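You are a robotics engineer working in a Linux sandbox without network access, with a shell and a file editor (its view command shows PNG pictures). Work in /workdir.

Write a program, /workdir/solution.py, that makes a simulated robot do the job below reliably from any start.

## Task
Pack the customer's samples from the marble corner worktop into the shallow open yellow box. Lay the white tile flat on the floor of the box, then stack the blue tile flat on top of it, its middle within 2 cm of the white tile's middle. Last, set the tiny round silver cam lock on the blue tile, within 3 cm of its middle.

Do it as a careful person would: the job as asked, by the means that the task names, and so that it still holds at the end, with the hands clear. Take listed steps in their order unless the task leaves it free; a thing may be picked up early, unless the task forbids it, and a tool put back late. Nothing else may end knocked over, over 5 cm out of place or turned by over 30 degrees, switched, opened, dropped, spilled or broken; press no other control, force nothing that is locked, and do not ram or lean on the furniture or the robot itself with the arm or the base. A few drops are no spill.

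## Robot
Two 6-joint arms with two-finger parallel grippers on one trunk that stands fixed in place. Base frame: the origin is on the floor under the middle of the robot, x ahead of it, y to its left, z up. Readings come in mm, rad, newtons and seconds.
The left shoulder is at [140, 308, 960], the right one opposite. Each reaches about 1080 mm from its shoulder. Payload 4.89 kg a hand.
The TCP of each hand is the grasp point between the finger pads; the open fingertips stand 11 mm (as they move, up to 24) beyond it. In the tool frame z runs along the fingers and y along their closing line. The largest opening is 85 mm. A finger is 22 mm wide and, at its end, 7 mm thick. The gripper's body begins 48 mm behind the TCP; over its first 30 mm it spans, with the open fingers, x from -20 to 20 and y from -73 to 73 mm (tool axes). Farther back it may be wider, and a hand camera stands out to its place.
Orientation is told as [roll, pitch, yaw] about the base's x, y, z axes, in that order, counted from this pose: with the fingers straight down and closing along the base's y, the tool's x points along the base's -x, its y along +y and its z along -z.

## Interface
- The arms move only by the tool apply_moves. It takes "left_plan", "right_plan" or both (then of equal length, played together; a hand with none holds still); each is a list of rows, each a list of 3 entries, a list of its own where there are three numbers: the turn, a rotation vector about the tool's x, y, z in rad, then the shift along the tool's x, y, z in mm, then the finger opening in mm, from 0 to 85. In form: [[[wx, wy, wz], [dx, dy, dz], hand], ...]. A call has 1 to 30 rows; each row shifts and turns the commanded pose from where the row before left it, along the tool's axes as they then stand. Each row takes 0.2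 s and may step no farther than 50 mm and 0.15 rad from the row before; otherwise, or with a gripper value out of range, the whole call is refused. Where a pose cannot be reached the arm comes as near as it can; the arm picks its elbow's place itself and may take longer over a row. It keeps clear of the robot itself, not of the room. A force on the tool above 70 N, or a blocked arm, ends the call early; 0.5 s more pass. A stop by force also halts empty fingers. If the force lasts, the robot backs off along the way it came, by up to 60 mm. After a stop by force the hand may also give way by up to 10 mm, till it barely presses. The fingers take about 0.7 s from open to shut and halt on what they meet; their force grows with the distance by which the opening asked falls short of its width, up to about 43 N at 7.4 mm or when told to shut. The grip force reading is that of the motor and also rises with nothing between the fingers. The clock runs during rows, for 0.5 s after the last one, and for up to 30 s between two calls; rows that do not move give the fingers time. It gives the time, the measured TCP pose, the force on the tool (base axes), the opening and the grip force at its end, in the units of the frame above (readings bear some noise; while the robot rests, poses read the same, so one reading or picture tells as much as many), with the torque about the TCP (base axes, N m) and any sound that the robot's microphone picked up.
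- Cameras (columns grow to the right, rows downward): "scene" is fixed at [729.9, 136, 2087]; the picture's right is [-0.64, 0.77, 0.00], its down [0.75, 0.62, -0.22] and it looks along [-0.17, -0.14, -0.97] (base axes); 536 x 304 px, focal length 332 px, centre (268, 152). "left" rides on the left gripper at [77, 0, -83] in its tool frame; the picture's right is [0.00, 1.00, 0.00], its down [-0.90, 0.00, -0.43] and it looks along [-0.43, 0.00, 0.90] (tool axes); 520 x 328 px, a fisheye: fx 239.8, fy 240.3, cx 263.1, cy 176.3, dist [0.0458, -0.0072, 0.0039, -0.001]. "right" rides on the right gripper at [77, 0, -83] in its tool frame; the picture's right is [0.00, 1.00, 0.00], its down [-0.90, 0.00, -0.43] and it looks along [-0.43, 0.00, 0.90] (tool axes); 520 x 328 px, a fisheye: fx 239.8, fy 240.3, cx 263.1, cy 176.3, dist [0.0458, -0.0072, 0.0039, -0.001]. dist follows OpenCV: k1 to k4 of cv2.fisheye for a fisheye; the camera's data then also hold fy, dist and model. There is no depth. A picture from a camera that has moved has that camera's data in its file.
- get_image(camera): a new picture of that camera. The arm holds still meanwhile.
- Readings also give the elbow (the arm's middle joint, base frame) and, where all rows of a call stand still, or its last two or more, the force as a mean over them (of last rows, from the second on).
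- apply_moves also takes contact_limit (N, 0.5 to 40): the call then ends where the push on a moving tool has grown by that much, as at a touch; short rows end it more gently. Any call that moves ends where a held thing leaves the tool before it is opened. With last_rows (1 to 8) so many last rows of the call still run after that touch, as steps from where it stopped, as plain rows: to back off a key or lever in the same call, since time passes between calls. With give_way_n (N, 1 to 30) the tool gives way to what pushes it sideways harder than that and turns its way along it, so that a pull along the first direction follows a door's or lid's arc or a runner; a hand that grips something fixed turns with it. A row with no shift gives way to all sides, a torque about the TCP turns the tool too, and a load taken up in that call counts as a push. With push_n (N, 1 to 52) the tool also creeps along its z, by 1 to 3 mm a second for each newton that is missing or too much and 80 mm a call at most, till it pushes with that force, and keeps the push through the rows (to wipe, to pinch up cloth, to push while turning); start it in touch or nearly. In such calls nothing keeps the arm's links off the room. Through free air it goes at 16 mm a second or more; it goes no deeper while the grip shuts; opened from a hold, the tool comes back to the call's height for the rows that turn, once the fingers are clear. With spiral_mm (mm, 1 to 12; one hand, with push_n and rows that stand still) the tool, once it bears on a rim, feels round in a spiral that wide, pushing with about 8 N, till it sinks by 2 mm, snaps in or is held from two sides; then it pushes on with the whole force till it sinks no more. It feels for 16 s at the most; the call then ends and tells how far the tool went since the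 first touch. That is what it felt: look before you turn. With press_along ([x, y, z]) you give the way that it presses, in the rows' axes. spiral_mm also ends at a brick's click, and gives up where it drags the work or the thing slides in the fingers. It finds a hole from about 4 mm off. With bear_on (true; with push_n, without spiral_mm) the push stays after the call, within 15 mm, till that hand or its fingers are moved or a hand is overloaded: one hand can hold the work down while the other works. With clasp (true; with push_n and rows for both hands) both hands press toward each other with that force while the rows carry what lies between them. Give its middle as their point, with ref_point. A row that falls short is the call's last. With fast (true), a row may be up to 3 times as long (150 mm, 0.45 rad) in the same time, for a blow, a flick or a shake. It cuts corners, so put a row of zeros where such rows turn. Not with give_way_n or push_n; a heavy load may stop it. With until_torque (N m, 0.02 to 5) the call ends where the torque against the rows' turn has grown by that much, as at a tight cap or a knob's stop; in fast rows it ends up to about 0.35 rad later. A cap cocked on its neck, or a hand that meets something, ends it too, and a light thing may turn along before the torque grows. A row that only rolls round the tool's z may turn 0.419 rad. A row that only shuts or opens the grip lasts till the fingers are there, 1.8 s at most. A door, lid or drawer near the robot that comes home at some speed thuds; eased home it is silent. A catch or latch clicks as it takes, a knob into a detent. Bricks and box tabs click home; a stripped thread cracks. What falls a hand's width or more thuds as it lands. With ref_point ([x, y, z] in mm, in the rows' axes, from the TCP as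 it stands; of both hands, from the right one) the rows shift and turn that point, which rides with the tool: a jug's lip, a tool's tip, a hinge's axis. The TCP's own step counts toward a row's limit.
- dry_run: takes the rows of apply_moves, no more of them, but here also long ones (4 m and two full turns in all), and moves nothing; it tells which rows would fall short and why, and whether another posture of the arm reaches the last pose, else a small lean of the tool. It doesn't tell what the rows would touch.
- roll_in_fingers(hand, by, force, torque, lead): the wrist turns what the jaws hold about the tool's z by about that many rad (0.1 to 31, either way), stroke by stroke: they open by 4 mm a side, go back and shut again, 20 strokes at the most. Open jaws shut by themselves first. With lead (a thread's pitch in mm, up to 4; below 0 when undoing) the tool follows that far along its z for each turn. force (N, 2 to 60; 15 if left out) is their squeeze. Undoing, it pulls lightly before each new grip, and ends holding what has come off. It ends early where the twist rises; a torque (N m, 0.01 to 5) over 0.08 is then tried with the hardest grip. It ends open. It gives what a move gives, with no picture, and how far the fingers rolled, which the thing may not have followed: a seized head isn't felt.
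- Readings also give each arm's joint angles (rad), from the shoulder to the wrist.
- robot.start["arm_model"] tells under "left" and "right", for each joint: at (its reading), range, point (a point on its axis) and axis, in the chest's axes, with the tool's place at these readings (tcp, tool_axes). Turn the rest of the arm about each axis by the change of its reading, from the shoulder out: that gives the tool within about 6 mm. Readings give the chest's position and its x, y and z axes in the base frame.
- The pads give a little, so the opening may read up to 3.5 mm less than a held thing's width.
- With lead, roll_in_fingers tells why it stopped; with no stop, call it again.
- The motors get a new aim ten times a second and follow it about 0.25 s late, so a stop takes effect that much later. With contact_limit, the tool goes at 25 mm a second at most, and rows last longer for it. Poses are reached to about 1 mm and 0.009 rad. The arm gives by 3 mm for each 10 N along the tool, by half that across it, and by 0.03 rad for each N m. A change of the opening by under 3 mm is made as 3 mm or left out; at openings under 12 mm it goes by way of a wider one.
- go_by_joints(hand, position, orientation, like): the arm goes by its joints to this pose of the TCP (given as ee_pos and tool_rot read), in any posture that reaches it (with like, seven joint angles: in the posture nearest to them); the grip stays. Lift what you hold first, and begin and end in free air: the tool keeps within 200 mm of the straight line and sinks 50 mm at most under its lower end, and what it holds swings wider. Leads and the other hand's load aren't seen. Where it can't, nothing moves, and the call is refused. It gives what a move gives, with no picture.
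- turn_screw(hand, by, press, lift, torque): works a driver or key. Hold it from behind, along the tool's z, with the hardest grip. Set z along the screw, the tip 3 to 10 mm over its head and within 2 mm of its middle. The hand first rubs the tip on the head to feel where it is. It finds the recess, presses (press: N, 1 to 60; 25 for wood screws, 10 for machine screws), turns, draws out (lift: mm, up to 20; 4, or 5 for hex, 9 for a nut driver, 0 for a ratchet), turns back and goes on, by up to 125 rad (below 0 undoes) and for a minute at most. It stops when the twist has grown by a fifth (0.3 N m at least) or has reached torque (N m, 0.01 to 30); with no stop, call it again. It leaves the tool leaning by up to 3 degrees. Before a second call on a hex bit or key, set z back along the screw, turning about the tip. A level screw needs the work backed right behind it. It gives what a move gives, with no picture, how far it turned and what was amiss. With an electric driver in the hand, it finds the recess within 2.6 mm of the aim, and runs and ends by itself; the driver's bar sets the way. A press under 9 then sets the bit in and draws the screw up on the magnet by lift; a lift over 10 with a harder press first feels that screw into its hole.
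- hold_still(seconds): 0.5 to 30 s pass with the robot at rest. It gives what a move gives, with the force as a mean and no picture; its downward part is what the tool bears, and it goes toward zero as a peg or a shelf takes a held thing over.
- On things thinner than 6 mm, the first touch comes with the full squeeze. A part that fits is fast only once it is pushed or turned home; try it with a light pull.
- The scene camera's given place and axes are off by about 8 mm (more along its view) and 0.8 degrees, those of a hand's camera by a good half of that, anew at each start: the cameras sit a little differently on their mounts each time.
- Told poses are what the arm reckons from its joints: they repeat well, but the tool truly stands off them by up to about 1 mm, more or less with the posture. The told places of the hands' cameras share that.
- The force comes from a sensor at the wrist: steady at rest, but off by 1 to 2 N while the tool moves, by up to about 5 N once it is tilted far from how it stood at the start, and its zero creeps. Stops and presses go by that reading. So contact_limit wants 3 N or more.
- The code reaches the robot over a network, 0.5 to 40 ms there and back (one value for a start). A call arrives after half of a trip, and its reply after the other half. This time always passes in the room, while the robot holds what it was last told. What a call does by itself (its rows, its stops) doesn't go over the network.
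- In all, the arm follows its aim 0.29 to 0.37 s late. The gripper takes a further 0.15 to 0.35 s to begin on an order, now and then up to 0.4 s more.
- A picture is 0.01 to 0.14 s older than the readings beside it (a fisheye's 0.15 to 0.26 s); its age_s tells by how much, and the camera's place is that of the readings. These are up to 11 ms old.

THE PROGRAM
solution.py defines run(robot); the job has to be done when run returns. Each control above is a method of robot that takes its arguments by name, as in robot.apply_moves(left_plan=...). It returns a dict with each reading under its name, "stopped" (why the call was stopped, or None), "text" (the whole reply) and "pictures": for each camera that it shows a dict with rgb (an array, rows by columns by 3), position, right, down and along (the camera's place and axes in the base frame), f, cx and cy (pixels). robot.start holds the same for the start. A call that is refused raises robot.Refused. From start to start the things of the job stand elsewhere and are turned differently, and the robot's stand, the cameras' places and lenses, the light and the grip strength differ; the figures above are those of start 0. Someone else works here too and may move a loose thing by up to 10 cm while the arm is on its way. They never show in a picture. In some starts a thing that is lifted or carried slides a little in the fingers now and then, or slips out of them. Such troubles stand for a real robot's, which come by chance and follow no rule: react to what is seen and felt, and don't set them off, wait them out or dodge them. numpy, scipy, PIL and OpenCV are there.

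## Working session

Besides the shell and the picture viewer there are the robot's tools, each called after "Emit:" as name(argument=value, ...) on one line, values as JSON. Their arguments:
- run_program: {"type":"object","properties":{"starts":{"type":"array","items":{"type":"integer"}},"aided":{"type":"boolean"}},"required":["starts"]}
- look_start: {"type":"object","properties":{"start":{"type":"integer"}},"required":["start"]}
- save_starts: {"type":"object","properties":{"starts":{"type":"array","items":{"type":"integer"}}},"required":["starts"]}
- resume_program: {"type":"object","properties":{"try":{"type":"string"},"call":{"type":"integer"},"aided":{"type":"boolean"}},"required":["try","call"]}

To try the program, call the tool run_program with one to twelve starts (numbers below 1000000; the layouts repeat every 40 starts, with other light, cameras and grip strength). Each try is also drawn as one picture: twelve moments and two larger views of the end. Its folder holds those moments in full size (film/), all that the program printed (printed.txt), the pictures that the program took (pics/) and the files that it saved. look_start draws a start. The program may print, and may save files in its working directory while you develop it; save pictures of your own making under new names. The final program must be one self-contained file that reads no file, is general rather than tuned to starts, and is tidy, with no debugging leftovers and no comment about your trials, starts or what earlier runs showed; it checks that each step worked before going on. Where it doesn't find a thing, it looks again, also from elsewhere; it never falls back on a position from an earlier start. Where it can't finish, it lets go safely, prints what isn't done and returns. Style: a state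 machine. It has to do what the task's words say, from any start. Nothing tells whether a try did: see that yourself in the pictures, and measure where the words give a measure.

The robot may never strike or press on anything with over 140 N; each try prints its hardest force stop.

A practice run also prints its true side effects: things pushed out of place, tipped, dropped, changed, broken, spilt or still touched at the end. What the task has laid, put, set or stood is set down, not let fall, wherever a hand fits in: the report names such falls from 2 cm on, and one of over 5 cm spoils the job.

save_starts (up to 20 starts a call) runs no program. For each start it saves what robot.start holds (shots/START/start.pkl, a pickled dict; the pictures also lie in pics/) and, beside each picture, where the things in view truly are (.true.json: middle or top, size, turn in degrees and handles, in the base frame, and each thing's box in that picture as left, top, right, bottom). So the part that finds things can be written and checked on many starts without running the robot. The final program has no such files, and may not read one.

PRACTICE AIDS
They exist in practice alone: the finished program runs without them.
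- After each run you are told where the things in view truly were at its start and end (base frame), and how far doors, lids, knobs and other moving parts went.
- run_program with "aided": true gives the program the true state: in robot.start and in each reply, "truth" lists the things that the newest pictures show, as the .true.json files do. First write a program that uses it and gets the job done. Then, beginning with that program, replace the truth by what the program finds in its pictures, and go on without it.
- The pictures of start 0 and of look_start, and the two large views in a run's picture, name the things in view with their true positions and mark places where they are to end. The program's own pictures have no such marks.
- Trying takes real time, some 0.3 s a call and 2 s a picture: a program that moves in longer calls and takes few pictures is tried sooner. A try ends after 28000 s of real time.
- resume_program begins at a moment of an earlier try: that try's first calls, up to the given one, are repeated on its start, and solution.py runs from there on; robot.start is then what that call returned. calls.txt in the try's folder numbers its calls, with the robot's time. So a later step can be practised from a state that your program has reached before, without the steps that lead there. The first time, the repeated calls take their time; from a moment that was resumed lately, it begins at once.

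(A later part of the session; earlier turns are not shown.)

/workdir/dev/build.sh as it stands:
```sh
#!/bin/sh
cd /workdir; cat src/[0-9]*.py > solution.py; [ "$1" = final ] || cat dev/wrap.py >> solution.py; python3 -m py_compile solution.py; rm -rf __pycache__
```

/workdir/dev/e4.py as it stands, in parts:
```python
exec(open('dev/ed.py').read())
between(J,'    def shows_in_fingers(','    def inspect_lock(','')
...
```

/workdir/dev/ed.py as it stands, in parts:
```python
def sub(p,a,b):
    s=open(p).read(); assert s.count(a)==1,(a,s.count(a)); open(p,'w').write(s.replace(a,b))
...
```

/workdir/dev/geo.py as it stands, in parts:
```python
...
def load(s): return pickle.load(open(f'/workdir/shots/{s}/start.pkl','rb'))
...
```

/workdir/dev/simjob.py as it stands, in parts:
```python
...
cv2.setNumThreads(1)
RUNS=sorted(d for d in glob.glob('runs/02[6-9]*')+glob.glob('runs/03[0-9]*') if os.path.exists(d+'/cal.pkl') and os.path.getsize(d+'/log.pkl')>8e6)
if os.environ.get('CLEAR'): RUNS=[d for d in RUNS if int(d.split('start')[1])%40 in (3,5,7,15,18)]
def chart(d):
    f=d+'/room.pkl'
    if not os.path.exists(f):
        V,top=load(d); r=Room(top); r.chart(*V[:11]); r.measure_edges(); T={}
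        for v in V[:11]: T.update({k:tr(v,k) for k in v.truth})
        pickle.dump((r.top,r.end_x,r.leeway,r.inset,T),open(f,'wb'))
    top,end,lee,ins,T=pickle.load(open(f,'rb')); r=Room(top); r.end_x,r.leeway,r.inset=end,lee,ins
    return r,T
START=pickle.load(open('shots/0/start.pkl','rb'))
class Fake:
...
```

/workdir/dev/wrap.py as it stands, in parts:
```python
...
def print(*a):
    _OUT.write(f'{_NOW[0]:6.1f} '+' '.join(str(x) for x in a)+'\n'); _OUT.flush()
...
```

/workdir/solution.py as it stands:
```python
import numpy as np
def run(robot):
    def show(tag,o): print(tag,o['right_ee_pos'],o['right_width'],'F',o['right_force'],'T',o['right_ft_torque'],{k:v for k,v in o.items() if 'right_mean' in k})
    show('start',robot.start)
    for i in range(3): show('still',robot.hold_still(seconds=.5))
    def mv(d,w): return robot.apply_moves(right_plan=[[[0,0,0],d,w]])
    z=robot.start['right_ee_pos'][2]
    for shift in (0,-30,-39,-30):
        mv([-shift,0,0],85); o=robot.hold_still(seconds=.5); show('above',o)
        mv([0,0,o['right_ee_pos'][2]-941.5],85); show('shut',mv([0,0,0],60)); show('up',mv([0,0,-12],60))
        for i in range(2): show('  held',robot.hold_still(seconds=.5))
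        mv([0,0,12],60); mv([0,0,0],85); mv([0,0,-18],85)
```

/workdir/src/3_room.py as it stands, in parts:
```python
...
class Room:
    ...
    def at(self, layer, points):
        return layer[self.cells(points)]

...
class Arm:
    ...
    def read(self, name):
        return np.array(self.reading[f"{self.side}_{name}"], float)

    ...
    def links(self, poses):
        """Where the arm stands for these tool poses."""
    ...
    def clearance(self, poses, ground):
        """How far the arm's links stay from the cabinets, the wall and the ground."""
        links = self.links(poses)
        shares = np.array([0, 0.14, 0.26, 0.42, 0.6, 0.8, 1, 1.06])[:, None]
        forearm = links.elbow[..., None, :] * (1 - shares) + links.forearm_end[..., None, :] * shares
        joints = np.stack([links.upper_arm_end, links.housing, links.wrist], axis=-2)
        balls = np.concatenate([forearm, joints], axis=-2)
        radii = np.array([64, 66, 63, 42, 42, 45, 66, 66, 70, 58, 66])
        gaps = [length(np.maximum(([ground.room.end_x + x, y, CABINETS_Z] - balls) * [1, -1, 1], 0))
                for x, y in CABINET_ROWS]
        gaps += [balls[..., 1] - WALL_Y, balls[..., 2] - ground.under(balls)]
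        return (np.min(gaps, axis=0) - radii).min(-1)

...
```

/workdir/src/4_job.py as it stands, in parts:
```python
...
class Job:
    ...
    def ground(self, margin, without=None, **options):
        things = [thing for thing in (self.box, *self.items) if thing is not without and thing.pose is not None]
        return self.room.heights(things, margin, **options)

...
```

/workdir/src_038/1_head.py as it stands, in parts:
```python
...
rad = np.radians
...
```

```bash
cd /workdir; python3 - <<'E'
import pickle,numpy as np
s=pickle.load(open('shots/0/start.pkl','rb'))
m=s['arm_model']['right']
np.set_printoptions(suppress=True,precision=2,linewidth=200)
for k,v in m.items(): print(k,np.array(v))
E
sed -n 1,500p src/2_vision.py
```

```text
at [-0.16 -0.54  0.    1.87  1.33  1.57 -0.16]
range [[-2.97  2.97]
 [-1.66  1.95]
 [ 0.    0.  ]
 [ 0.03  2.86]
 [-1.15  4.76]
 [-2.97  2.97]
 [-3.05  3.05]]
point [[  60.  -420.     0. ]
 [  82.  -283.8    0. ]
 [  82.  -283.8    0. ]
 [-153.8 -378.4  365. ]
 [ 221.8 -439.1  459.4]
 [ 242.  -313.7  459.4]
 [ 340.6 -329.6  359.3]]
axis [[ 0.    0.    1.  ]
 [ 0.16  0.99  0.  ]
 [ 0.    0.    0.  ]
 [ 0.16  0.99  0.  ]
 [-0.16 -0.99  0.  ]
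 [-0.99  0.16  0.  ]
 [-0.    0.   -1.  ]]
slides [False False False False False False False]
tcp [ 340.4 -329.4  217.2]
tool_axes [[-1. -0.  0.]
 [-0.  1.  0.]
 [-0.  0. -1.]]

# ---------------------------------------------------------------- pictures

Shot = namedtuple("Shot", "picture tcp axes opening")


def camera_frame(picture, mount):
    """The camera's place and axes, corrected for how it sits on its mount."""
    told = np.array([picture["right"], picture["down"], picture["along"]]).T
    return picture["position"] + told @ mount[:3], told @ Rotation.from_rotvec(mount[3:6]).as_matrix()


class View:
    """A picture of the hand's fisheye camera, in which points of the room can be looked up."""

    def __init__(self, shot, mount, hidden=()):
        self.shot = shot
        self.hidden = hand_parts(shot.opening) + list(hidden)
        self.eye, self.frame = (part.astype(np.float32) for part in camera_frame(shot.picture, mount))
        self.focal = np.float32([shot.picture["f"], shot.picture["fy"]])
        self.centre = np.float32([shot.picture["cx"], shot.picture["cy"]])
        self.dist = np.float32([*shot.picture["dist"][::-1], 1])

    def project(self, points):
        ray = (points.astype(np.float32) - self.eye) @ self.frame
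        aside = np.hypot(ray[..., 0], ray[..., 1]) + 1e-6
        angle = np.arctan2(aside, ray[..., 2])
        return self.centre + self.focal * ray[..., :2] * (angle * np.polyval(self.dist, angle ** 2) / aside)[..., None]

    def sample(self, image, points):
        return cv2.remap(image, self.project(points), None, cv2.INTER_LINEAR)

    def trust(self, points):
        """Near points that are seen from above count the most."""
        ray = self.eye - points
        distance = length(ray)
        return np.minimum((220 / distance) ** 2, 1.5) * ramp(ray[..., 2] / distance, 0.35, 0.6)

    @cached_property
    def clear(self):
        """1 where the picture shows the room, 0 on the hand, on its load and at the lens's rim."""
        row, column = np.indices(self.shot.picture["rgb"].shape[:2])
        hand = np.zeros(row.shape, np.uint8)
        for part in self.hidden:
            points = (part[:, None] + part[None]).reshape(-1, 3) / 2
            pixels = self.project(self.shot.tcp + points @ self.shot.axes.T).round().astype(np.int32)
            cv2.fillConvexPoly(hand, cv2.convexHull(pixels), 1)
        in_lens = length((np.dstack([column, row]) - self.centre) / self.focal) < 1.1
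        return (in_lens & (cv2.dilate(hand, disc(3)) == 0)).astype(np.float32)

    @cached_property
    def tones(self):
        """Log red, green and blue, counted from the colour of the marble."""
        tones = np.log(blur(self.shot.picture["rgb"].astype(np.float32), 0.7) + 8)
        pale = (np.ptp(tones, axis=2) < 0.38) & (tones[..., 1] > np.log(80)) & (self.clear > 0)
        return tones - np.median(tones[pale] if pale.any() else tones[self.clear > 0], axis=0)

    @cached_property
    def classes(self):
        red, green, blue = cv2.split(self.tones)
        warm, hue = ramp(red - blue, 0.18, 0.36), ramp((green - blue) / np.maximum(red - blue, 0.1), 0.53, 0.61)
        found = {"blue": ramp(blue - red, 0.12, 0.34), "yellow": warm * hue, "brown": warm * (1 - hue),
                 "dark": ramp(-green, 0.6, 0.9) * (1 - warm * hue)}
        return {**found, "pale": 1 - np.max(list(found.values()), axis=0)}

    @cached_property
    def evidence(self):
        """For each thing three layers: one that is higher on it than around it, one that marks what
        can't be part of it, and where the picture is clear."""
        red, green, blue = cv2.split(self.tones)
        classes = self.classes
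        veins = ramp(np.abs(blur(green, 1.0) - blur(green, 2.5)), 0.002, 0.015)
        # The lock is a dark spot on the marble and a colourless one on the blue tile or in the box.
        colour = np.abs(red - blue)
        amid_colour = cv2.morphologyEx((colour > 0.25).astype(np.uint8), cv2.MORPH_CLOSE, disc(20))
        between = cv2.morphologyEx(amid_colour, cv2.MORPH_GRADIENT, disc(2))
        layers = {
            "white tile": (blue / 0.1, 2 * np.maximum(veins, 1 - classes["pale"]), self.clear),
            "blue tile": (1.3 * classes["blue"] - 0.7 * classes["yellow"], 0.5 * (1 - classes["blue"]), self.clear),
            "box": (1.5 * classes["yellow"], 0.5 * (1 - classes["yellow"]), self.clear),
            "cam lock": (np.where(amid_colour, -colour / 0.25, -green / 0.35), ramp(colour, 0.3, 0.5),
                         self.clear * (1 - between)),
        }
        return {name: cv2.merge(three) for name, three in layers.items()}


def match_veins(views, top, reach):
    """Spots of the marble that two views share, as (first view, second view, ray in each)."""
    step, half = 1.5, 14
    grid = plane_grid((350, -680), (1150, 250), step, top)
    plans = []
    for view in views:
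        green = view.sample(cv2.split(view.tones)[1], grid)
        usable = view.sample(view.classes["pale"] * view.clear, grid) > 0.9
        usable &= length(grid[..., :2] - view.eye[:2]) < 1.25 * (view.eye[2] - top)
        usable = cv2.erode(usable.astype(np.uint8), np.ones((2 * half + 1,) * 2, np.uint8))
        plans.append((blur(green, 0.8) - blur(green, 4), usable))

    def window(image, row, column, size):
        return image[row - size:row + size + 1, column - size:column + size + 1]

    def summit(three):
        return 0.5 * (three[0] - three[2]) / (three[0] - 2 * three[1] + three[2] - 1e-9)

    border = half + reach
    for i, j in itertools.combinations(range(len(views)), 2):
        shared = np.pad((plans[i][1] & plans[j][1])[border:-border, border:-border], border)
        spots = cv2.goodFeaturesToTrack(plans[i][0], 50, 0.05, 12, mask=shared, blockSize=9)
        for column, row in [] if spots is None else spots[:, 0].astype(int):
            likeness = cv2.matchTemplate(window(plans[j][0], row, column, border),
                                         window(plans[i][0], row, column, half), cv2.TM_CCOEFF_NORMED)
            r, c = np.unravel_index(likeness.argmax(), likeness.shape)
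            if likeness[r, c] > 0.7 and 0 < min(r, c) and max(r, c) < 2 * reach:
                shift = [r + summit(likeness[r - 1:r + 2, c]) - reach, c + summit(likeness[r, c - 1:c + 2]) - reach, 0]
                spot = grid[row, column]
                yield (i, j, (spot - views[i].eye) @ views[i].frame,
                       (spot + step * np.array(shift) - views[j].eye) @ views[j].frame)


def calibrate(shots, mount, top):
    """The camera's mount and the worktop's height with which the marble lines up in all shots."""
    for reach in (14, 4):
        matches = list(match_veins([View(shot, mount) for shot in shots], top, reach))
        if len(matches) < 30:
            break
        first, second, first_rays, second_rays = map(np.array, zip(*matches))

        def misfit(guess):
            eyes, frames = map(np.array, zip(*[camera_frame(shot.picture, guess) for shot in shots]))

            def landing(index, rays):
                rays = np.einsum("nij,nj->ni", frames[index], rays)
                return eyes[index, :2] + rays[:, :2] * ((guess[6] - eyes[index, 2]) / rays[:, 2])[:, None]

            apart = landing(first, first_rays) - landing(second, second_rays)
            return np.r_[apart.ravel(), guess[:3] / 5, guess[3:6] / 0.01]

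        best = least_squares(misfit, np.r_[mount, top], loss="cauchy", x_scale=[1, 1, 1, 0.005, 0.005, 0.005, 1]).x
        mount, top = best[:6], best[6]
    return mount, top


# ---------------------------------------------------------------- things

Sighting = namedtuple("Sighting", "pose score")


class Thing:
    """A thing of known size that is found by laying its outline over the pictures."""

    def __init__(self, name, size, sure):
        self.name, self.size, self.sure = name, np.array(size, float), sure
        self.pose = None
        self.upright = True
        self.not_at = []
        self.small = size[0] < 30
        half = self.size[:2] / 2
        if self.small:
            normals = heading(np.arange(16) * np.pi / 8)
            outline, face = normals * half, normals[::4] * 2
        else:
            x, y = half
            sides = [((t * (x - 4), side * y), (0, side)) for side in (-1, 1) for t in np.linspace(-1, 1, 14)]
            ends = [((end * x, t * (y - 4)), (end, 0)) for end in (-1, 1) for t in np.linspace(-1, 1, 7)]
            outline, normals = map(np.array, zip(*sides + ends))
            face = np.array(list(itertools.product(np.linspace(-1, 1, 9), np.linspace(-1, 1, 5)))) * (half - 7)
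            if name == "box":
                face = (outline - 3 * normals)[::3]
        sole = np.array(list(itertools.product(np.linspace(-1, 1, 7), np.linspace(-1, 1, 4)))) * half
        self.outline, self.normals, self.face, self.sole = (np.pad(part, ((0, 0), (0, 1))).astype(np.float32)
                                                            for part in (outline, normals, face, sole))

    @property
    def flat(self):
        return length(self.pose[4:]) < rad(2.5)

    def score(self, poses, views, gap=2.0, unseen=0.0):
        """How well each pose agrees with the views: 1 for an outline that shows all round, 0 for none.
        A stretch of outline that is out of sight counts as unseen."""
        poses = poses.astype(np.float32)
        axes = np.swapaxes(thing_axes(poses), 1, 2).astype(np.float32)
        foot, normals = poses[:, None, :3] + self.outline @ axes, self.normals @ axes
        height = axes[:, None, 2] * np.float32(self.size[2])
        face = poses[:, None, :3] + self.face @ axes + height
        edge = edge_weight = foreign = face_weight = 0
        for view in views:
            trust = view.trust(poses[:, None, :3])
            if not trust.any():
                continue
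            layers = view.evidence[self.name]
            # A white tile's side lies in shade, so its edge shows at the top all round.
            at_top = (((view.eye - foot) * normals).sum(-1, keepdims=True) < 0) | (self.name == "white tile")
            rim = foot + height * at_top
            inner, outer, on_face = (view.sample(layers, p) for p in (rim - gap * normals, rim + gap * normals, face))
            weight = trust * inner[..., 2] * outer[..., 2]
            edge, edge_weight = edge + weight * np.clip(inner[..., 0] - outer[..., 0], -0.3, 1), edge_weight + weight
            weight = trust * on_face[..., 2]
            foreign, face_weight = foreign + weight * on_face[..., 1], face_weight + weight
        if np.isscalar(edge):
            return np.full(len(poses), -1.0)
        edge = (edge + 0.15 * unseen) / (edge_weight + 0.15)
        if self.small:
            edge = np.hstack([edge, np.sort(edge, axis=1)[:, :5].repeat(2, axis=1)])
        return edge.mean(1) - ((foreign + 0.05 * (0.5 - unseen)) / (face_weight + 0.05)).mean(1)

    def refine(self, pose, views, spread, unseen=0.0, ground=None, **sampling):
        """The best sighting near this pose that doesn't sink into the ground."""
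        def cost(poses, progress):
            gap = max(0.6 * spread[0], 2.0) ** (1 - progress) * 1.5 ** progress
            sunk = 0 if ground is None else np.maximum(-1.5 - ground.gap(thing_points(poses, self.sole)), 0)
            return 0.05 * sunk - self.score(poses, views, gap, unseen)

        pose = anneal(cost, pose, spread, **sampling).mean(0)
        return Sighting(pose, self.score(pose[None], views, unseen=unseen)[0])

    def seeds(self, views, grid, step):
        """The grid points that look the most like this thing's inside."""
        total = weight = 0
        for view in views:
            own, foreign, clear = cv2.split(view.sample(view.evidence[self.name], grid))
            if self.small:
                foreign = blur(own * clear, 4) / (blur(clear, 4) + 1e-3) - own
            trust = clear * view.trust(grid)
            total, weight = total + trust * foreign, weight + trust
        if self.small:
            return grid[blur(total / (weight + 0.2), 1.2) < -0.08]
        total, weight = (ndimage.uniform_filter(part, int(0.7 * self.size[1] / step) | 1) for part in (total, weight))
        unlike = (total + 0.015) / (weight + 0.015)
        return grid[unlike < 0.55][np.argsort(unlike[unlike < 0.55])[:600]]

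    def settle(self, pose, views, spread, unseen):
        """The best sighting near this pose or anywhere along it, since the long sides fit there all alike."""
        sighting = self.refine(pose, views, spread, unseen)
        shifts = np.linspace(-0.4, 0.4, 81)[:, None] * self.size[0]
        slid = sighting.pose + shifts * np.r_[heading(sighting.pose[3]), 0, 0, 0, 0]
        scores = self.score(slid, views, unseen=unseen)
        if scores.max() > sighting.score + 0.02:
            return self.refine(slid[scores.argmax()], views, spread, unseen)
        return sighting

    def shows_end(self, pose, view):
        """Whether a straight edge runs across one end of the pose, and no much sharper one between its ends."""
        reach = self.size[:2] / 2 + (15, -9)
        grid = plane_grid(-reach, reach, 0.5, self.size[2])
        tones, clear = (view.sample(layer, thing_points(pose, grid)) for layer in (view.tones, view.clear))
        sharp, soft = (ndimage.gaussian_filter1d(tones, sigma, axis=0, order=1) for sigma in (1.2, 7))
        low, high = np.quantile((sharp - soft) * cv2.erode(clear, disc(4))[..., None], (0.25, 0.75), axis=1)
        edges, from_end = np.maximum(low, -high).max(-1), np.abs(grid[:, 0, 0]) - self.size[0] / 2
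        return edges[np.abs(from_end) < 10].max() > max(0.006, 0.6 * edges[from_end < -15].max())

    def search(self, views, centre, reach, level, unseen=0.0):
        """The best sightings of the thing lying flat at this level around the centre, best first."""
        step = 2.5 if self.small else 6 if self.size[2] < 20 else 10
        grid = plane_grid(np.subtract(centre[:2], reach), np.add(centre[:2], reach), step, level + self.size[2] / 2)
        yaws = [0] if self.small else np.arange(0, np.pi, rad(6))
        poses = np.array([(x, y, level, yaw, 0, 0) for x, y, _ in self.seeds(views, grid, step) for yaw in yaws])
        if not len(poses):
            return []
        scores = np.concatenate([self.score(batch, views, max(0.7 * step, 2), unseen)
                                 for batch in np.array_split(poses, len(poses) // 4000 + 1)])
        guesses = []
        while len(guesses) < 4 and np.isfinite(scores.max()):
            guesses.append(poses[scores.argmax()])
            near = length(poses[:, :2] - guesses[-1][:2]) < (20 if self.small else 0.4 * self.size[1])
            scores[near & (np.abs(wrap(poses[:, 3] - guesses[-1][3], np.pi)) < 0.35)] = -np.inf
        if self.pose is not None and not self.small:
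            guesses.append(np.r_[self.pose[:2], level, self.pose[3], 0, 0])
        spread = (0.6 * step, 0.6 * step, 0, 0 if self.small else 0.05, 0, 0)
        return sorted((self.settle(guess, views, spread, unseen) for guess in guesses), key=lambda found: -found.score)


class Lock(Thing):
    """The cam lock: a metal stub with a dark cross in its head. If it isn't upright, its head is
    taken to point along its yaw."""

    # Spots at which a picture from above shows edges, as x + iy, and the direction across the edge at each.
    RIM = np.exp(1j * np.arange(24) * np.pi / 12)
    STANDING = [(6.8 * outward, outward) for outward in RIM]
    LYING = ([(x + 1j * y, 1j) for x in (-4, -1.5, 1.5, 4) for y in (-6.8, -5, -3, -1, 1, 3, 5, 6.8)]
             + [(x + 1j * y, 1) for x in (-5.8, 5.8) for y in (-5, -2.5, 0, 2.5, 5)])

    @property
    def middle(self):
        return self.pose[:3] + [0, 0, self.size[2] / 2]

    def trace(self, view, shape, yaws):
        """The best sighting of the shape near the lock's place, in a view from straight above."""
        step, reach = 0.4, 25
        grid = plane_grid(self.pose[:2] - 20, self.pose[:2] + 20, step, self.pose[2] + self.size[2])
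        slope_x, slope_y = np.gradient(view.sample(cv2.split(view.tones)[1], grid), step)
        slope = slope_x + 1j * slope_y
        edges = slope ** 2 / (np.abs(slope) * np.maximum(np.abs(slope), 0.075) + 1e-9)
        spots, across = np.array(shape).T
        rows, columns = combinations(*[np.arange(-reach, reach + 1) + len(grid) // 2] * 2)
        sightings = []
        for yaw in yaws:
            shifts = np.round(spots * np.exp(1j * yaw) / step)[:, None]
            found = edges[rows + shifts.real.astype(int), columns + shifts.imag.astype(int)]
            scores = ((across * np.exp(1j * yaw)) ** -2 @ found).real / len(shape)
            place = grid[rows[scores.argmax()], columns[scores.argmax()], :2]
            sightings.append(Sighting(np.r_[place, self.pose[2], yaw, 0, 0], scores.max()))
        return max(sightings, key=lambda sighting: sighting.score)

    def shows_cross(self, view, middle, along, across):
        """Whether a spot near the middle of an end face is darker than what lies round it."""
        shifts = np.dot([1, 1j], combinations(*[np.arange(-2.5, 2.6, 0.5)] * 2))
        spots = shifts[:, None] + np.r_[0, 3.3 * self.RIM]
        points = middle + spots.real[..., None] * along + spots.imag[..., None] * across
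        green = view.sample(cv2.split(view.tones)[1], points)
        return (np.quantile(green[:, 1:], 0.2, axis=1) - green[:, 0]).max() > 0.1
```

```bash
cd /workdir; grep -H "   push" runs/0[34]*/dev.txt | grep -E "tilt (4|5)" | cut -c1-200 | tail -20; echo; tail -3 runs/046_start63/printed.txt | cut -c1-600; sed -n 1,60p runs/046_start63/dev.txt | cut -c1-170 | grep -n -E "find|NOTE|INJECT|feel|GRASP" | head -30; grep -n "elbow" runs/046_start63/calls.txt | head -2; head -3 runs/046_start63/calls.txt | cut -c1-200
```

```text
runs/033_start19/dev.txt:  67.0    push right [-45. -15.] -140.0 (55, True) tilt 47.0 cost now 29.8 expect [995.7   3.7  76.5]
runs/033_start19/dev.txt: 100.3    push left [ 75.  -22.3] -74.0 (85, False) tilt 47.0 cost now 26.2 expect [986.2 -63.   63.1]
runs/033_start19/dev.txt: 148.6    push left [ 75.  -22.3] -107.0 (55, False) tilt 47.0 cost now 22.9 expect [ 959.4 -112.8   65.7]
runs/033_start85/dev.txt:  51.8    push left [ 16.4 -37.5] -138.0 (85, False) tilt 47.0 cost now 27.9 expect [976.1 -10.4 173.9]
runs/034_start125/dev.txt:  54.4    push left [ 16.4 -37.5] -137.0 (85, False) tilt 47.0 cost now 27.7 expect [974.9 -10.9 174.2]
runs/034_start139/dev.txt:  64.0    push right [-45. -15.] -140.0 (55, True) tilt 47.0 cost now 29.8 expect [996.    1.9  76.3]
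runs/034_start139/dev.txt:  99.5    push left [65. 27.] 178.0 (85, True) tilt 52.0 cost now 38.3 expect [1039.5   21.5  104.7]
runs/034_start139/dev.txt: 147.1    push right [-65.  27.] 148.0 (85, True) tilt 47.0 cost now 33.5 expect [988.3  58.5  84.9]
runs/034_start139/dev.txt: 242.2    push left [ 75.  -22.3] -92.0 (30, False) tilt 47.0 cost now 25.7 expect [1014.4   31.2   60.5]
runs/034_start139/dev.txt: 287.3    push left [75.  0.] -97.0 (15, False) tilt 47.0 cost now 22.9 expect [1008.9   16.7   60.7]
runs/034_start139/dev.txt: 332.9    push left [ 65. -27.] -96.0 (85, True) tilt 55.0 cost now 21.7 expect [987.  -53.9  46.6]
runs/034_start139/dev.txt: 377.8    push left [75.  0.] -119.0 (85, False) tilt 47.0 cost now 22.0 expect [ 955.3 -136.4   60.9]
runs/034_start59/dev.txt:  63.0    push right [-45. -15.] -141.0 (55, True) tilt 47.0 cost now 29.9 expect [998.2   2.8  75.7]
runs/034_start59/dev.txt:  94.7    push left [ 75.  -22.3] -98.0 (85, False) tilt 47.0 cost now 24.5 expect [971.8 -72.1  70.5]
runs/034_start59/dev.txt: 141.7    push right [ 75.  -22.3] -107.0 (55, False) tilt 47.0 cost now 22.9 expect [ 955.9 -121.7   66.5]
runs/034_start99/dev.txt:  63.5    push right [-45. -15.] -141.0 (55, True) tilt 47.0 cost now 29.8 expect [996.6   3.7  76. ]
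runs/038_start165/dev.txt:  48.3    push left [ 16.4 -37.5] -138.0 (85, False) tilt 47.0 cost now 27.7 expect [973.4  -9.9 173.7]
runs/041_start22/dev.txt:  53.7    push left [ -5.5 -37.5] -149.0 (85, False) tilt 47.0 cost now 27.6 expect [944.9 -35.8 148. ]
runs/046_start62/dev.txt:  58.8    push left [ -5.5 -37.5] -149.0 (85, False) tilt 47.0 cost now 27.6 expect [943.8 -35.3 147.7]
runs/046_start69/dev.txt:  78.5    push left [ 75.  -22.3] -136.0 (85, False) tilt 52.0 cost now 20.1 expect [ 898.3 -108.7   32.6]

NOTE the right upper arm leant on something, up to 11 /    SHORT right [1023.6  -24.   967.1    3.2    0.6] [ / NOTE the right upper arm leant on something, up to 9  / NOTE the right upper arm leant on something, up to 36 / NOTE hardest press of base, trunk or arm so far 36 N  /    SHORT right [1023.6  -24.   943.1    3.2    0.6] [ / NOTE the right upper arm leant on something, up to 57 /    SHORT right [1023.6  -24.   950.1    3.2    0.6] [ / The fingers didn't get a proper hold of the white til / NOTE the right upper arm leant on something, up to 56 / The fingers didn't get a proper hold of 
3:  43.7    find box v10 n11 0.75 [ 450.9 -306.1  931.6] err [-1.   1.9  2.1] -0.5 tilt [0. 0.] true 0
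4:  43.7    find white tile v10 n11 0.23 [1026.6    3.4  931.6] err [2.4 0.2 1.6] -0.3 tilt [0. 0.] true 0
5:  43.7    find blue tile v10 n11 0.72 [841.4 -44.5 931.6] err [-1.6  0.5  1.6] 0.0 tilt [0. 0.] true 0
6:  43.7    find cam lock v10 n11 0.77 [ 655.2 -397.3  931.6] err [ 0.2 -1.9  1.6] 0.0 tilt [0. 0.] true 0
9:  54.6    find white tile v11 n1 0.64 [1025.8    3.4  931.6] err [3.2 0.5 1.6] 0.2 tilt [0. 0.] true 0
14:  73.0    feel True F 2.0 5.6 above end; pose [987.7  77.4 955.9] [133.3  35.1]
17:  86.5    find box v12 n1 0.63 [ 451.1 -305.6  931.6] err [-0.5  1.9  2.1] -0.5 tilt [0. 0.] true 0
18:  95.7    find white tile v13 n1 0.71 [1019.7  -23.3  931.6] err [ 3.2 -0.8  1.6] 0.1 tilt [0. 0.] true 0
19: 103.4    find blue tile v14 n1 0.83 [840.9 -44.6 931.6] err [-2.1  0.4  1.6] 0.1 tilt [0. 0.] true 0
22: 111.3    find white tile v15 n1 0.65 [1020.3  -24.2  931.6] err [2.7 0.1 1.6] 1.1 tilt [0. 0.] true 0
23: 111.3 GRASP WHITE 
24: 111.3    INJECT 56
26: 113.1 NOTE the right upper arm leant on something, up to 11 N  [1011.6, -26.5, 970.3] [   0.1   36.7 -177. ]
28: 113.9 NOTE the right upper arm leant on something, up to 9 N  [1011.6, -26.4, 970.8] [   0.1   36.7 -177. ]
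29: 115.1 NOTE the right upper arm leant on something, up to 36 N  [1012.1, -26.3, 967.9] [  -0.2   36.5 -176.7]
30: 115.1 NOTE hardest press of base, trunk or arm so far 36 N [1012.1, -26.3, 967.9] [  -0.2   36.5 -176.7]
32: 115.1    feel False F -1.6 24.8 above end; pose [1012.1  -26.3  967.9] [183.3  36.5]
33: 115.9 NOTE the right upper arm leant on something, up to 57 N  [1012.5, -26.4, 968.4] [  -0.2   36.7 -176.7]
36: 119.3 NOTE the right upper arm leant on something, up to 56 N  [1012.4, -28.0, 967.9] [   0.    36.8 -177.1]
38: 125.5    find box v16 n1 0.63 [ 451.8 -306.9  931.6] err [-1.3  0.6  2.1] -0.0 tilt [0. 0.] true 0
39: 131.7    find white tile v17 n1 0.51 [1019.9  -23.8  931.6] err [ 3.1 -0.3  1.6] -0.4 tilt [0. 0.] true 0
40: 134.1    find white tile v18 n2 0.71 [1020.   -23.7  931.6] err [ 3.  -0.4  1.6] -0.3 tilt [0. 0.] true 0
41: 142.2    find blue tile v19 n1 0.82 [840.8 -44.3 931.6] err [-2.2  0.7  1.6] 0.1 tilt [0. 0.] true 0
44: 150.8    find white tile v20 n1 0.68 [1020.4  -24.4  931.6] err [2.6 0.3 1.6] 1.1 tilt [0. 0.] true 0
45: 150.8 GRASP WHITE 
46: 155.2    feel True F 0.9 2.2 above end; pose [997.9 -25.6 945.3] [183.3  34.9]
52: 173.1    feel True F -0.5 6.1 above end; pose [ 461.9 -286.3  953.3] [62.7 34.9]
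55: 179.9    find box v23 n1 0.63 [ 452.3 -306.5  931.6] err [-0.7  0.4  2.1] -0.8 tilt [0. 0.] true 0
56: 179.9    find white tile v23 n1 0.71 [ 448.6 -307.5  935.6] err [-0.2  1.4  1.6] -0.1 tilt [0. 0.] true 0
59: 185.1    find blue tile v24 n1 0.81 [840.9 -44.6 931.6] err [-2.1  0.4  1.6] 0.1 tilt [0. 0.] true 0
1 1.6 s apply_moves
2 2.8 s apply_moves
3 5.4 s apply_moves
```

View /workdir/runs/046_start63/film.png

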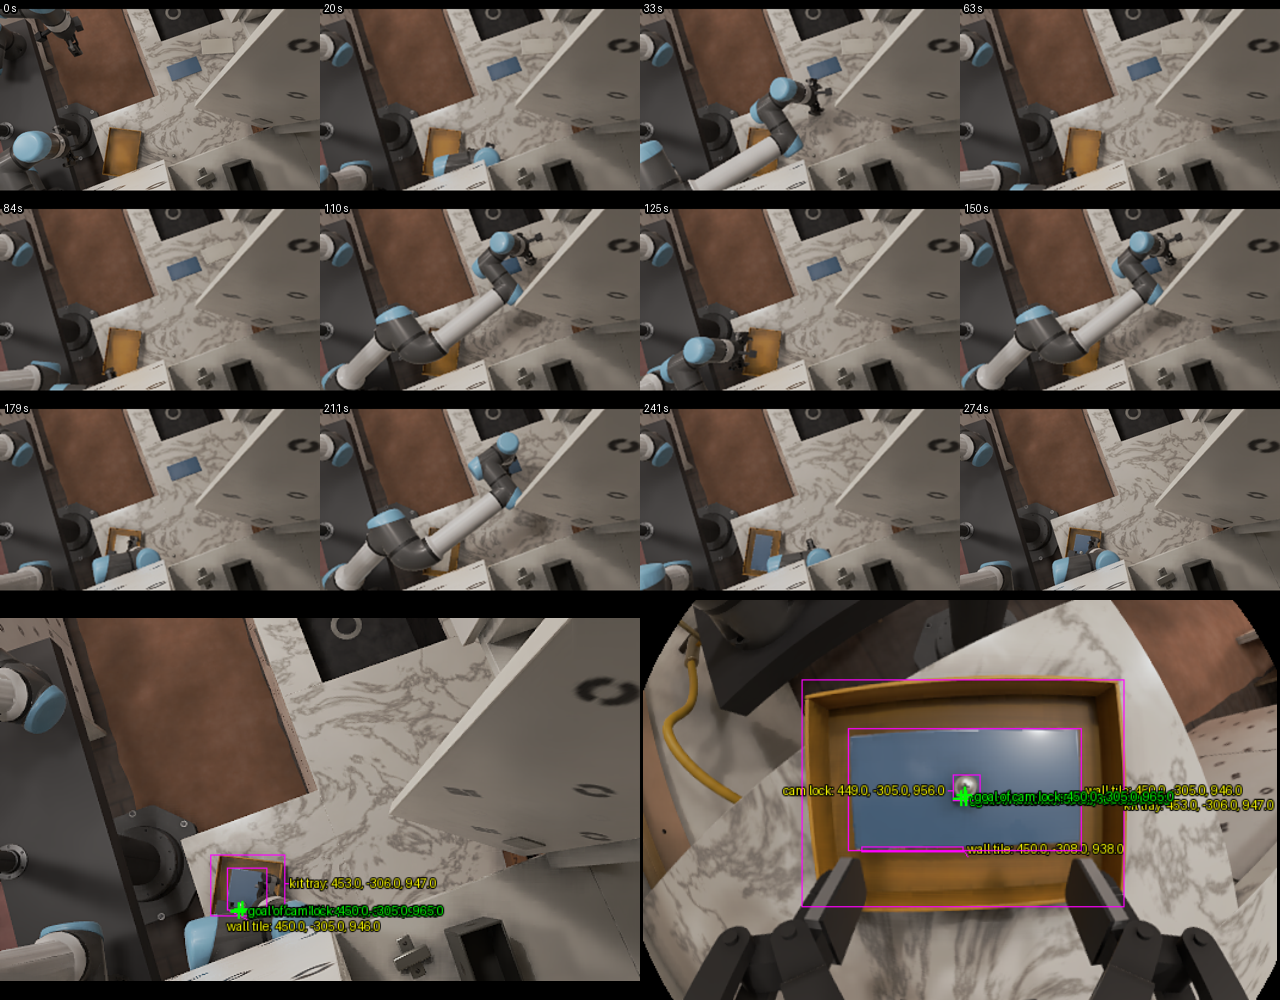

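```bash
cd /workdir; cat dev/ed.py; python3 - <<'E'
exec(open('dev/ed.py').read())
sub(R,'''        links = self.links(poses)
        overstep = [2 - links.spare_reach, 200 * (np.abs(links.roll) - 2.98), -self.clearance(poses, ground),
                    200 * (poses[..., 4] - rad(62)), 200 * (rad(-30) - poses[..., 4])]
''','''        links, room = self.links(poses), ground.room
        # Outside the aisle, the elbow stays high enough for the box to stand under it.
        low_elbow = (room.top + 130 - links.elbow[..., 2]) * ~room.at(room.aisle, links.elbow)
        overstep = [2 - links.spare_reach, 200 * (np.abs(links.roll) - 2.98), -self.clearance(poses, ground),
                    0.3 * low_elbow, 200 * (poses[..., 4] - rad(62)), 200 * (rad(-30) - poses[..., 4])]
''')
E
sed -i 's/pickle.dump((r.top,r.end_x,r.leeway,r.inset,T)/pickle.dump((r.top,r.end_x,r.leeway,r.inset,r.aisle,T)/; s/top,end,lee,ins,T=pickle.load(open(f,.rb.)); r=Room(top); r.end_x,r.leeway,r.inset=end,lee,ins/top,end,lee,ins,ai,T=pickle.load(open(f,"rb")); r=Room(top); r.end_x,r.leeway,r.inset,r.aisle=end,lee,ins,ai/' dev/simjob.py
rm -f runs/*/room.pkl; ls runs/*/log.pkl | wc -l; ls -la runs/0[34]*/log.pkl | awk '$5>8e6{print $9}' | tr '\n' ' '; nproc; df -h /workdir | tail -1
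```

```text
def sub(p,a,b):
    s=open(p).read(); assert s.count(a)==1,(a,s.count(a)); open(p,'w').write(s.replace(a,b))
def between(p,a,b,new):
    s=open(p).read(); i=s.index(a); j=s.index(b,i); open(p,'w').write(s[:i]+new+s[j:])
H='src/1_head.py'; V='src/2_vision.py'; R='src/3_room.py'; J='src/4_job.py'; W='dev/wrap.py'
186
runs/030_start40/log.pkl runs/030_start41/log.pkl runs/030_start42/log.pkl runs/030_start43/log.pkl runs/030_start44/log.pkl runs/030_start45/log.pkl runs/030_start48/log.pkl runs/030_start49/log.pkl runs/030_start50/log.pkl runs/030_start51/log.pkl runs/030_start53/log.pkl runs/030_start55/log.pkl runs/031_start45/log.pkl runs/031_start56/log.pkl runs/031_start57/log.pkl runs/031_start58/log.pkl runs/031_start80/log.pkl runs/031_start81/log.pkl runs/031_start82/log.pkl runs/031_start83/log.pkl runs/031_start84/log.pkl runs/031_start85/log.pkl runs/031_start86/log.pkl runs/031_start87/log.pkl runs/032_start139/log.pkl runs/032_start88/log.pkl runs/032_start89/log.pkl runs/032_start90/log.pkl runs/032_start91/log.pkl runs/032_start92/log.pkl runs/032_start93/log.pkl runs/032_start94/log.pkl runs/032_start95/log.pkl runs/032_start96/log.pkl runs/032_start97/log.pkl runs/032_start98/log.pkl runs/033_start120/log.pkl runs/033_start121/log.pkl runs/033_start17/log.pkl runs/033_start19/log.pkl runs/033_start46/log.pkl runs/033_start52/log.pkl runs/033_start7/log.pkl runs/033_start85/log.pkl runs/033_start91/log.pkl runs/033_start97/log.pkl runs/034_start122/log.pkl runs/034_start123/log.pkl runs/034_start124/log.pkl runs/034_start125/log.pkl runs/034_start126/log.pkl runs/034_start127/log.pkl runs/034_start128/log.pkl runs/034_start129/log.pkl runs/034_start130/log.pkl runs/034_start139/log.pkl runs/034_start59/log.pkl runs/034_start99/log.pkl runs/035_start131/log.pkl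 runs/035_start132/log.pkl runs/035_start133/log.pkl runs/035_start134/log.pkl runs/035_start135/log.pkl runs/035_start136/log.pkl runs/035_start137/log.pkl runs/035_start138/log.pkl runs/035_start160/log.pkl runs/035_start161/log.pkl runs/035_start162/log.pkl runs/035_start163/log.pkl runs/038_start138/log.pkl runs/038_start164/log.pkl runs/038_start165/log.pkl runs/038_start167/log.pkl runs/038_start168/log.pkl runs/038_start175/log.pkl runs/038_start178/log.pkl runs/038_start203/log.pkl runs/038_start205/log.pkl runs/038_start207/log.pkl runs/038_start215/log.pkl runs/038_start218/log.pkl runs/041_start20/log.pkl runs/041_start22/log.pkl runs/041_start27/log.pkl runs/041_start29/log.pkl runs/045_start20/log.pkl runs/045_start25/log.pkl runs/045_start27/log.pkl runs/045_start60/log.pkl runs/045_start65/log.pkl runs/045_start67/log.pkl runs/046_start100/log.pkl runs/046_start61/log.pkl runs/046_start62/log.pkl runs/046_start63/log.pkl runs/046_start64/log.pkl runs/046_start66/log.pkl runs/046_start68/log.pkl runs/046_start69/log.pkl 2
/dev/vda        252G  6.2G   75G   8% /
```

```bash
cd /workdir; sed -i 's/0.3 \* low_elbow/0.5 * low_elbow/' src/3_room.py
python3 - <<'E'
s=open('/workdir/dev/simjob.py').read()
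a=s.index("RUNS=sorted"); b=s.index("if os.environ.get('CLEAR'): RUNS")
s=s[:a]+"RUNS=list({int(d.split('start')[1])%40:d for d in sorted(glob.glob('runs/03[3-8]*')+glob.glob('runs/04[156]*')) if os.path.exists(d+'/cal.pkl') and os.path.getsize(d+'/log.pkl')>8e6}.values())\n"+s[b:]
open('/workdir/dev/simjob.py','w').write(s)
E
(time timeout 560 python3 dev/simjob.py 0 60) 2>&1 | cut -c1-330 | tail -30
```

```text
36 038_start207 FAIL box[ 529. -211.  131.] white[752.  53. 157.] blue[ 755. -292.    0.] lock[ 677. -431.  127.] picks 1 pushes 0 ['                                                                              ~^^\n  File "/workdir/src/4_job.py", line 615, in grasp\n    gripped = item.shows_end(hold.thing_pose(arm.pose), View(a
37 038_start205 FAIL box[ 529. -309.   57.] white[1025.   45.  152.] blue[ 815. -172.    4.] lock[ 683. -459.  -63.] picks 1 pushes 1 ['                                                                              ~^^\n  File "/workdir/src/4_job.py", line 615, in grasp\n    gripped = item.shows_end(hold.thing_pose(arm.pose), Vie
33 034_start99 FAIL box[ 708. -257. -153.] white[1061.   -3.  269.] blue[861. -15.   0.] lock[ 736. -438.  168.] picks 1 pushes 3 ['                                                                              ~^^\n  File "/workdir/src/4_job.py", line 615, in grasp\n    gripped = item.shows_end(hold.thing_pose(arm.pose), View(ar
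39 035_start162 FAIL box[ 706. -363.  148.] white[913.  91. 213.] blue[1001. -116.    0.] lock[ 865. -260.  225.] picks 1 pushes 0 ['                                                                              ~^^\n  File "/workdir/src/4_job.py", line 615, in grasp\n    gripped = item.shows_end(hold.thing_pose(arm.pose), View(a
40 038_start203 FAIL box[ 475. -281.  120.] white[925.  47. 153.] blue[837. -35.  -6.] lock[ 639. -465.  107.] picks 1 pushes 0 ['                                                                              ~^^\n  File "/workdir/src/4_job.py", line 615, in grasp\n    gripped = item.shows_end(hold.thing_pose(arm.pose), View(arm.
41 038_start164 FAIL box[ 622. -274.   74.] white[858.  22. -75.] blue[ 860. -170.   -8.] lock[ 710. -283.  214.] picks 1 pushes 0 ['                                                                              ~^^\n  File "/workdir/src/4_job.py", line 615, in grasp\n    gripped = item.shows_end(hold.thing_pose(arm.pose), View(a
42 038_start168 FAIL box[ 698. -280.  147.] white[947.  44. -15.] blue[849. -77.   0.] lock[ 720. -471.   85.] picks 1 pushes 0 ['                                                                              ~^^\n  File "/workdir/src/4_job.py", line 615, in grasp\n    gripped = item.shows_end(hold.thing_pose(arm.pose), View(arm.
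43 034_start129 FAIL box[ 742. -361.  -27.] white[859.  52.  71.] blue[ 839. -159.    0.] lock[ 792. -228.   41.] picks 1 pushes 0 ['                                                                              ~^^\n  File "/workdir/src/4_job.py", line 615, in grasp\n    gripped = item.shows_end(hold.thing_pose(arm.pose), View(a
44 034_start130 FAIL box[ 661. -257.  -58.] white[894.  66.  15.] blue[ 904. -158.    0.] lock[ 865. -393.  202.] picks 1 pushes 0 ['                                                                              ~^^\n  File "/workdir/src/4_job.py", line 615, in grasp\n    gripped = item.shows_end(hold.thing_pose(arm.pose), View(a
38 035_start131 FAIL box[ 691. -342. -166.] white[1079.   34.   -5.] blue[ 786. -154.    0.] lock[ 599. -183.  123.] picks 1 pushes 1 ['                                                                              ~^^\n  File "/workdir/src/4_job.py", line 615, in grasp\n    gripped = item.shows_end(hold.thing_pose(arm.pose), Vie
45 035_start133 FAIL box[ 639. -343.  179.] white[911.   6. 260.] blue[ 847. -215.    4.] lock[ 697. -244.  -73.] picks 1 pushes 0 ['                                                                              ~^^\n  File "/workdir/src/4_job.py", line 615, in grasp\n    gripped = item.shows_end(hold.thing_pose(arm.pose), View(a
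46 035_start134 FAIL box[ 546. -457.  120.] white[833.  43. 249.] blue[ 854. -144.   -3.] lock[ 800. -209.  -15.] picks 1 pushes 0 ['                                                                              ~^^\n  File "/workdir/src/4_job.py", line 615, in grasp\n    gripped = item.shows_end(hold.thing_pose(arm.pose), View(a
48 035_start136 FAIL box[ 546. -226.  159.] white[844.  18. 206.] blue[ 802. -159.    0.] lock[ 668. -390.   76.] picks 1 pushes 0 ['                                                                              ~^^\n  File "/workdir/src/4_job.py", line 615, in grasp\n    gripped = item.shows_end(hold.thing_pose(arm.pose), View(a
49 038_start218 FAIL box[ 475. -219.  172.] white[902.  62.  -1.] blue[ 717. -276.    0.] lock[ 665. -459.  -22.] picks 1 pushes 0 ['                                                                              ~^^\n  File "/workdir/src/4_job.py", line 615, in grasp\n    gripped = item.shows_end(hold.thing_pose(arm.pose), View(a
50 046_start100 FAIL box[ 551. -406.  -31.] white[842. 257. 253.] blue[ 889. -121.   10.] lock[ 791. -349.  -66.] picks 1 pushes 0 ['                                                                              ~^^\n  File "/workdir/src/4_job.py", line 615, in grasp\n    gripped = item.shows_end(hold.thing_pose(arm.pose), View(a
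47 038_start215 FAIL box[ 650. -376.  -78.] white[949.  27. -48.] blue[ 550. -160.  -11.] lock[ 511. -443.  -40.] picks 1 pushes 1 ['                                                                              ~^^\n  File "/workdir/src/4_job.py", line 615, in grasp\n    gripped = item.shows_end(hold.thing_pose(arm.pose), View(a
51 046_start62 FAIL box[ 530. -446.  -96.] white[1015.   12.  -39.] blue[762. -29.   0.] lock[ 802. -226.  277.] picks 1 pushes 1 ['                                                                              ~^^\n  File "/workdir/src/4_job.py", line 615, in grasp\n    gripped = item.shows_end(hold.thing_pose(arm.pose), View(ar
52 045_start67 FAIL box[ 580. -190.  -90.] white[871.  98. 122.] blue[ 792. -212.    0.] lock[ 609. -347.  231.] picks 1 pushes 1 ['                                                                              ~^^\n  File "/workdir/src/4_job.py", line 615, in grasp\n    gripped = item.shows_end(hold.thing_pose(arm.pose), View(ar
53 046_start69 FAIL box[ 613. -382. -105.] white[951.  21. 224.] blue[ 783. -205.    7.] lock[ 661. -237.   29.] picks 1 pushes 0 ['                                                                              ~^^\n  File "/workdir/src/4_job.py", line 615, in grasp\n    gripped = item.shows_end(hold.thing_pose(arm.pose), View(ar
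55 046_start61 FAIL box[ 553. -367.  -82.] white[766.   8. 128.] blue[ 913. -117.   -7.] lock[ 730. -466.  115.] picks 1 pushes 0 ['                                                                              ~^^\n  File "/workdir/src/4_job.py", line 615, in grasp\n    gripped = item.shows_end(hold.thing_pose(arm.pose), View(ar
54 045_start65 FAIL box[ 692. -200.  -11.] white[904. 233. -83.] blue[906. -79.   0.] lock[ 720. -428.   53.] picks 1 pushes 1 ['                                                                              ~^^\n  File "/workdir/src/4_job.py", line 615, in grasp\n    gripped = item.shows_end(hold.thing_pose(arm.pose), View(arm.s
56 046_start63 FAIL box[ 453. -306.   63.] white[1029.    3.  164.] blue[861. -33.   5.] lock[ 657. -398.  243.] picks 1 pushes 1 ['                                                                              ~^^\n  File "/workdir/src/4_job.py", line 615, in grasp\n    gripped = item.shows_end(hold.thing_pose(arm.pose), View(ar
57 046_start64 FAIL box[ 504. -344. -115.] white[888.  47. 255.] blue[ 835. -190.    8.] lock[ 759. -467.  -37.] picks 1 pushes 0 ['                                                                              ~^^\n  File "/workdir/src/4_job.py", line 615, in grasp\n    gripped = item.shows_end(hold.thing_pose(arm.pose), View(ar
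58 046_start66 FAIL box[ 546. -180.  -17.] white[876.  68. 185.] blue[ 753. -164.    1.] lock[ 583. -438.   28.] picks 1 pushes 0 ['                                                                              ~^^\n  File "/workdir/src/4_job.py", line 615, in grasp\n    gripped = item.shows_end(hold.thing_pose(arm.pose), View(ar
59 046_start68 FAIL box[ 475. -316. -107.] white[1018.  101.  183.] blue[ 869. -108.   -6.] lock[ 647. -295.   53.] picks 1 pushes 1 ['                                                                              ~^^\n  File "/workdir/src/4_job.py", line 615, in grasp\n    gripped = item.shows_end(hold.thing_pose(arm.pose), View
0 of 60

real	1m7.764s
user	1m50.286s
sys	0m1.888s
```

```bash
cd /workdir; python3 - <<'E'
s=open('/workdir/dev/simjob.py').read()
s=s.replace("START=pickle.load","Thing.shows_end=lambda *a:True\nSHOT=None\nArm.shoot=lambda s:None\n_V=View\nView=lambda shot,*a,**k: None if shot is None else _V(shot,*a,**k)\nSTART=pickle.load")
open('/workdir/dev/simjob.py','w').write(s)
E
(time timeout 570 python3 dev/simjob.py 0 87) 2>&1 | cut -c1-260 | tail -14
```

```text
6 038_start207 OK box[ 477. -210.  132.] white[752.  53. 157.] blue[ 715. -267.   -1.] lock[ 677. -431.  127.] picks 5 pushes 0 ['A move in CARRY failed: there is no clear way for the load'] worst 0 
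66 038_start207 OK box[ 477. -210.  132.] white[809.  57. 159.] blue[ 746. -316.    5.] lock[ 677. -431.  127.] picks 4 pushes 0 [] worst 3 carry white tile right [ 683. -249.  990.  -45.    0.] strain 3
87 of 87

real	6m8.188s
user	11m50.011s
sys	0m8.396s
```

```bash
cd /workdir; dev/build.sh; wc -l src/*
```

```text
  141 src/1_head.py
  310 src/2_vision.py
  299 src/3_room.py
  728 src/4_job.py
 1478 total
```

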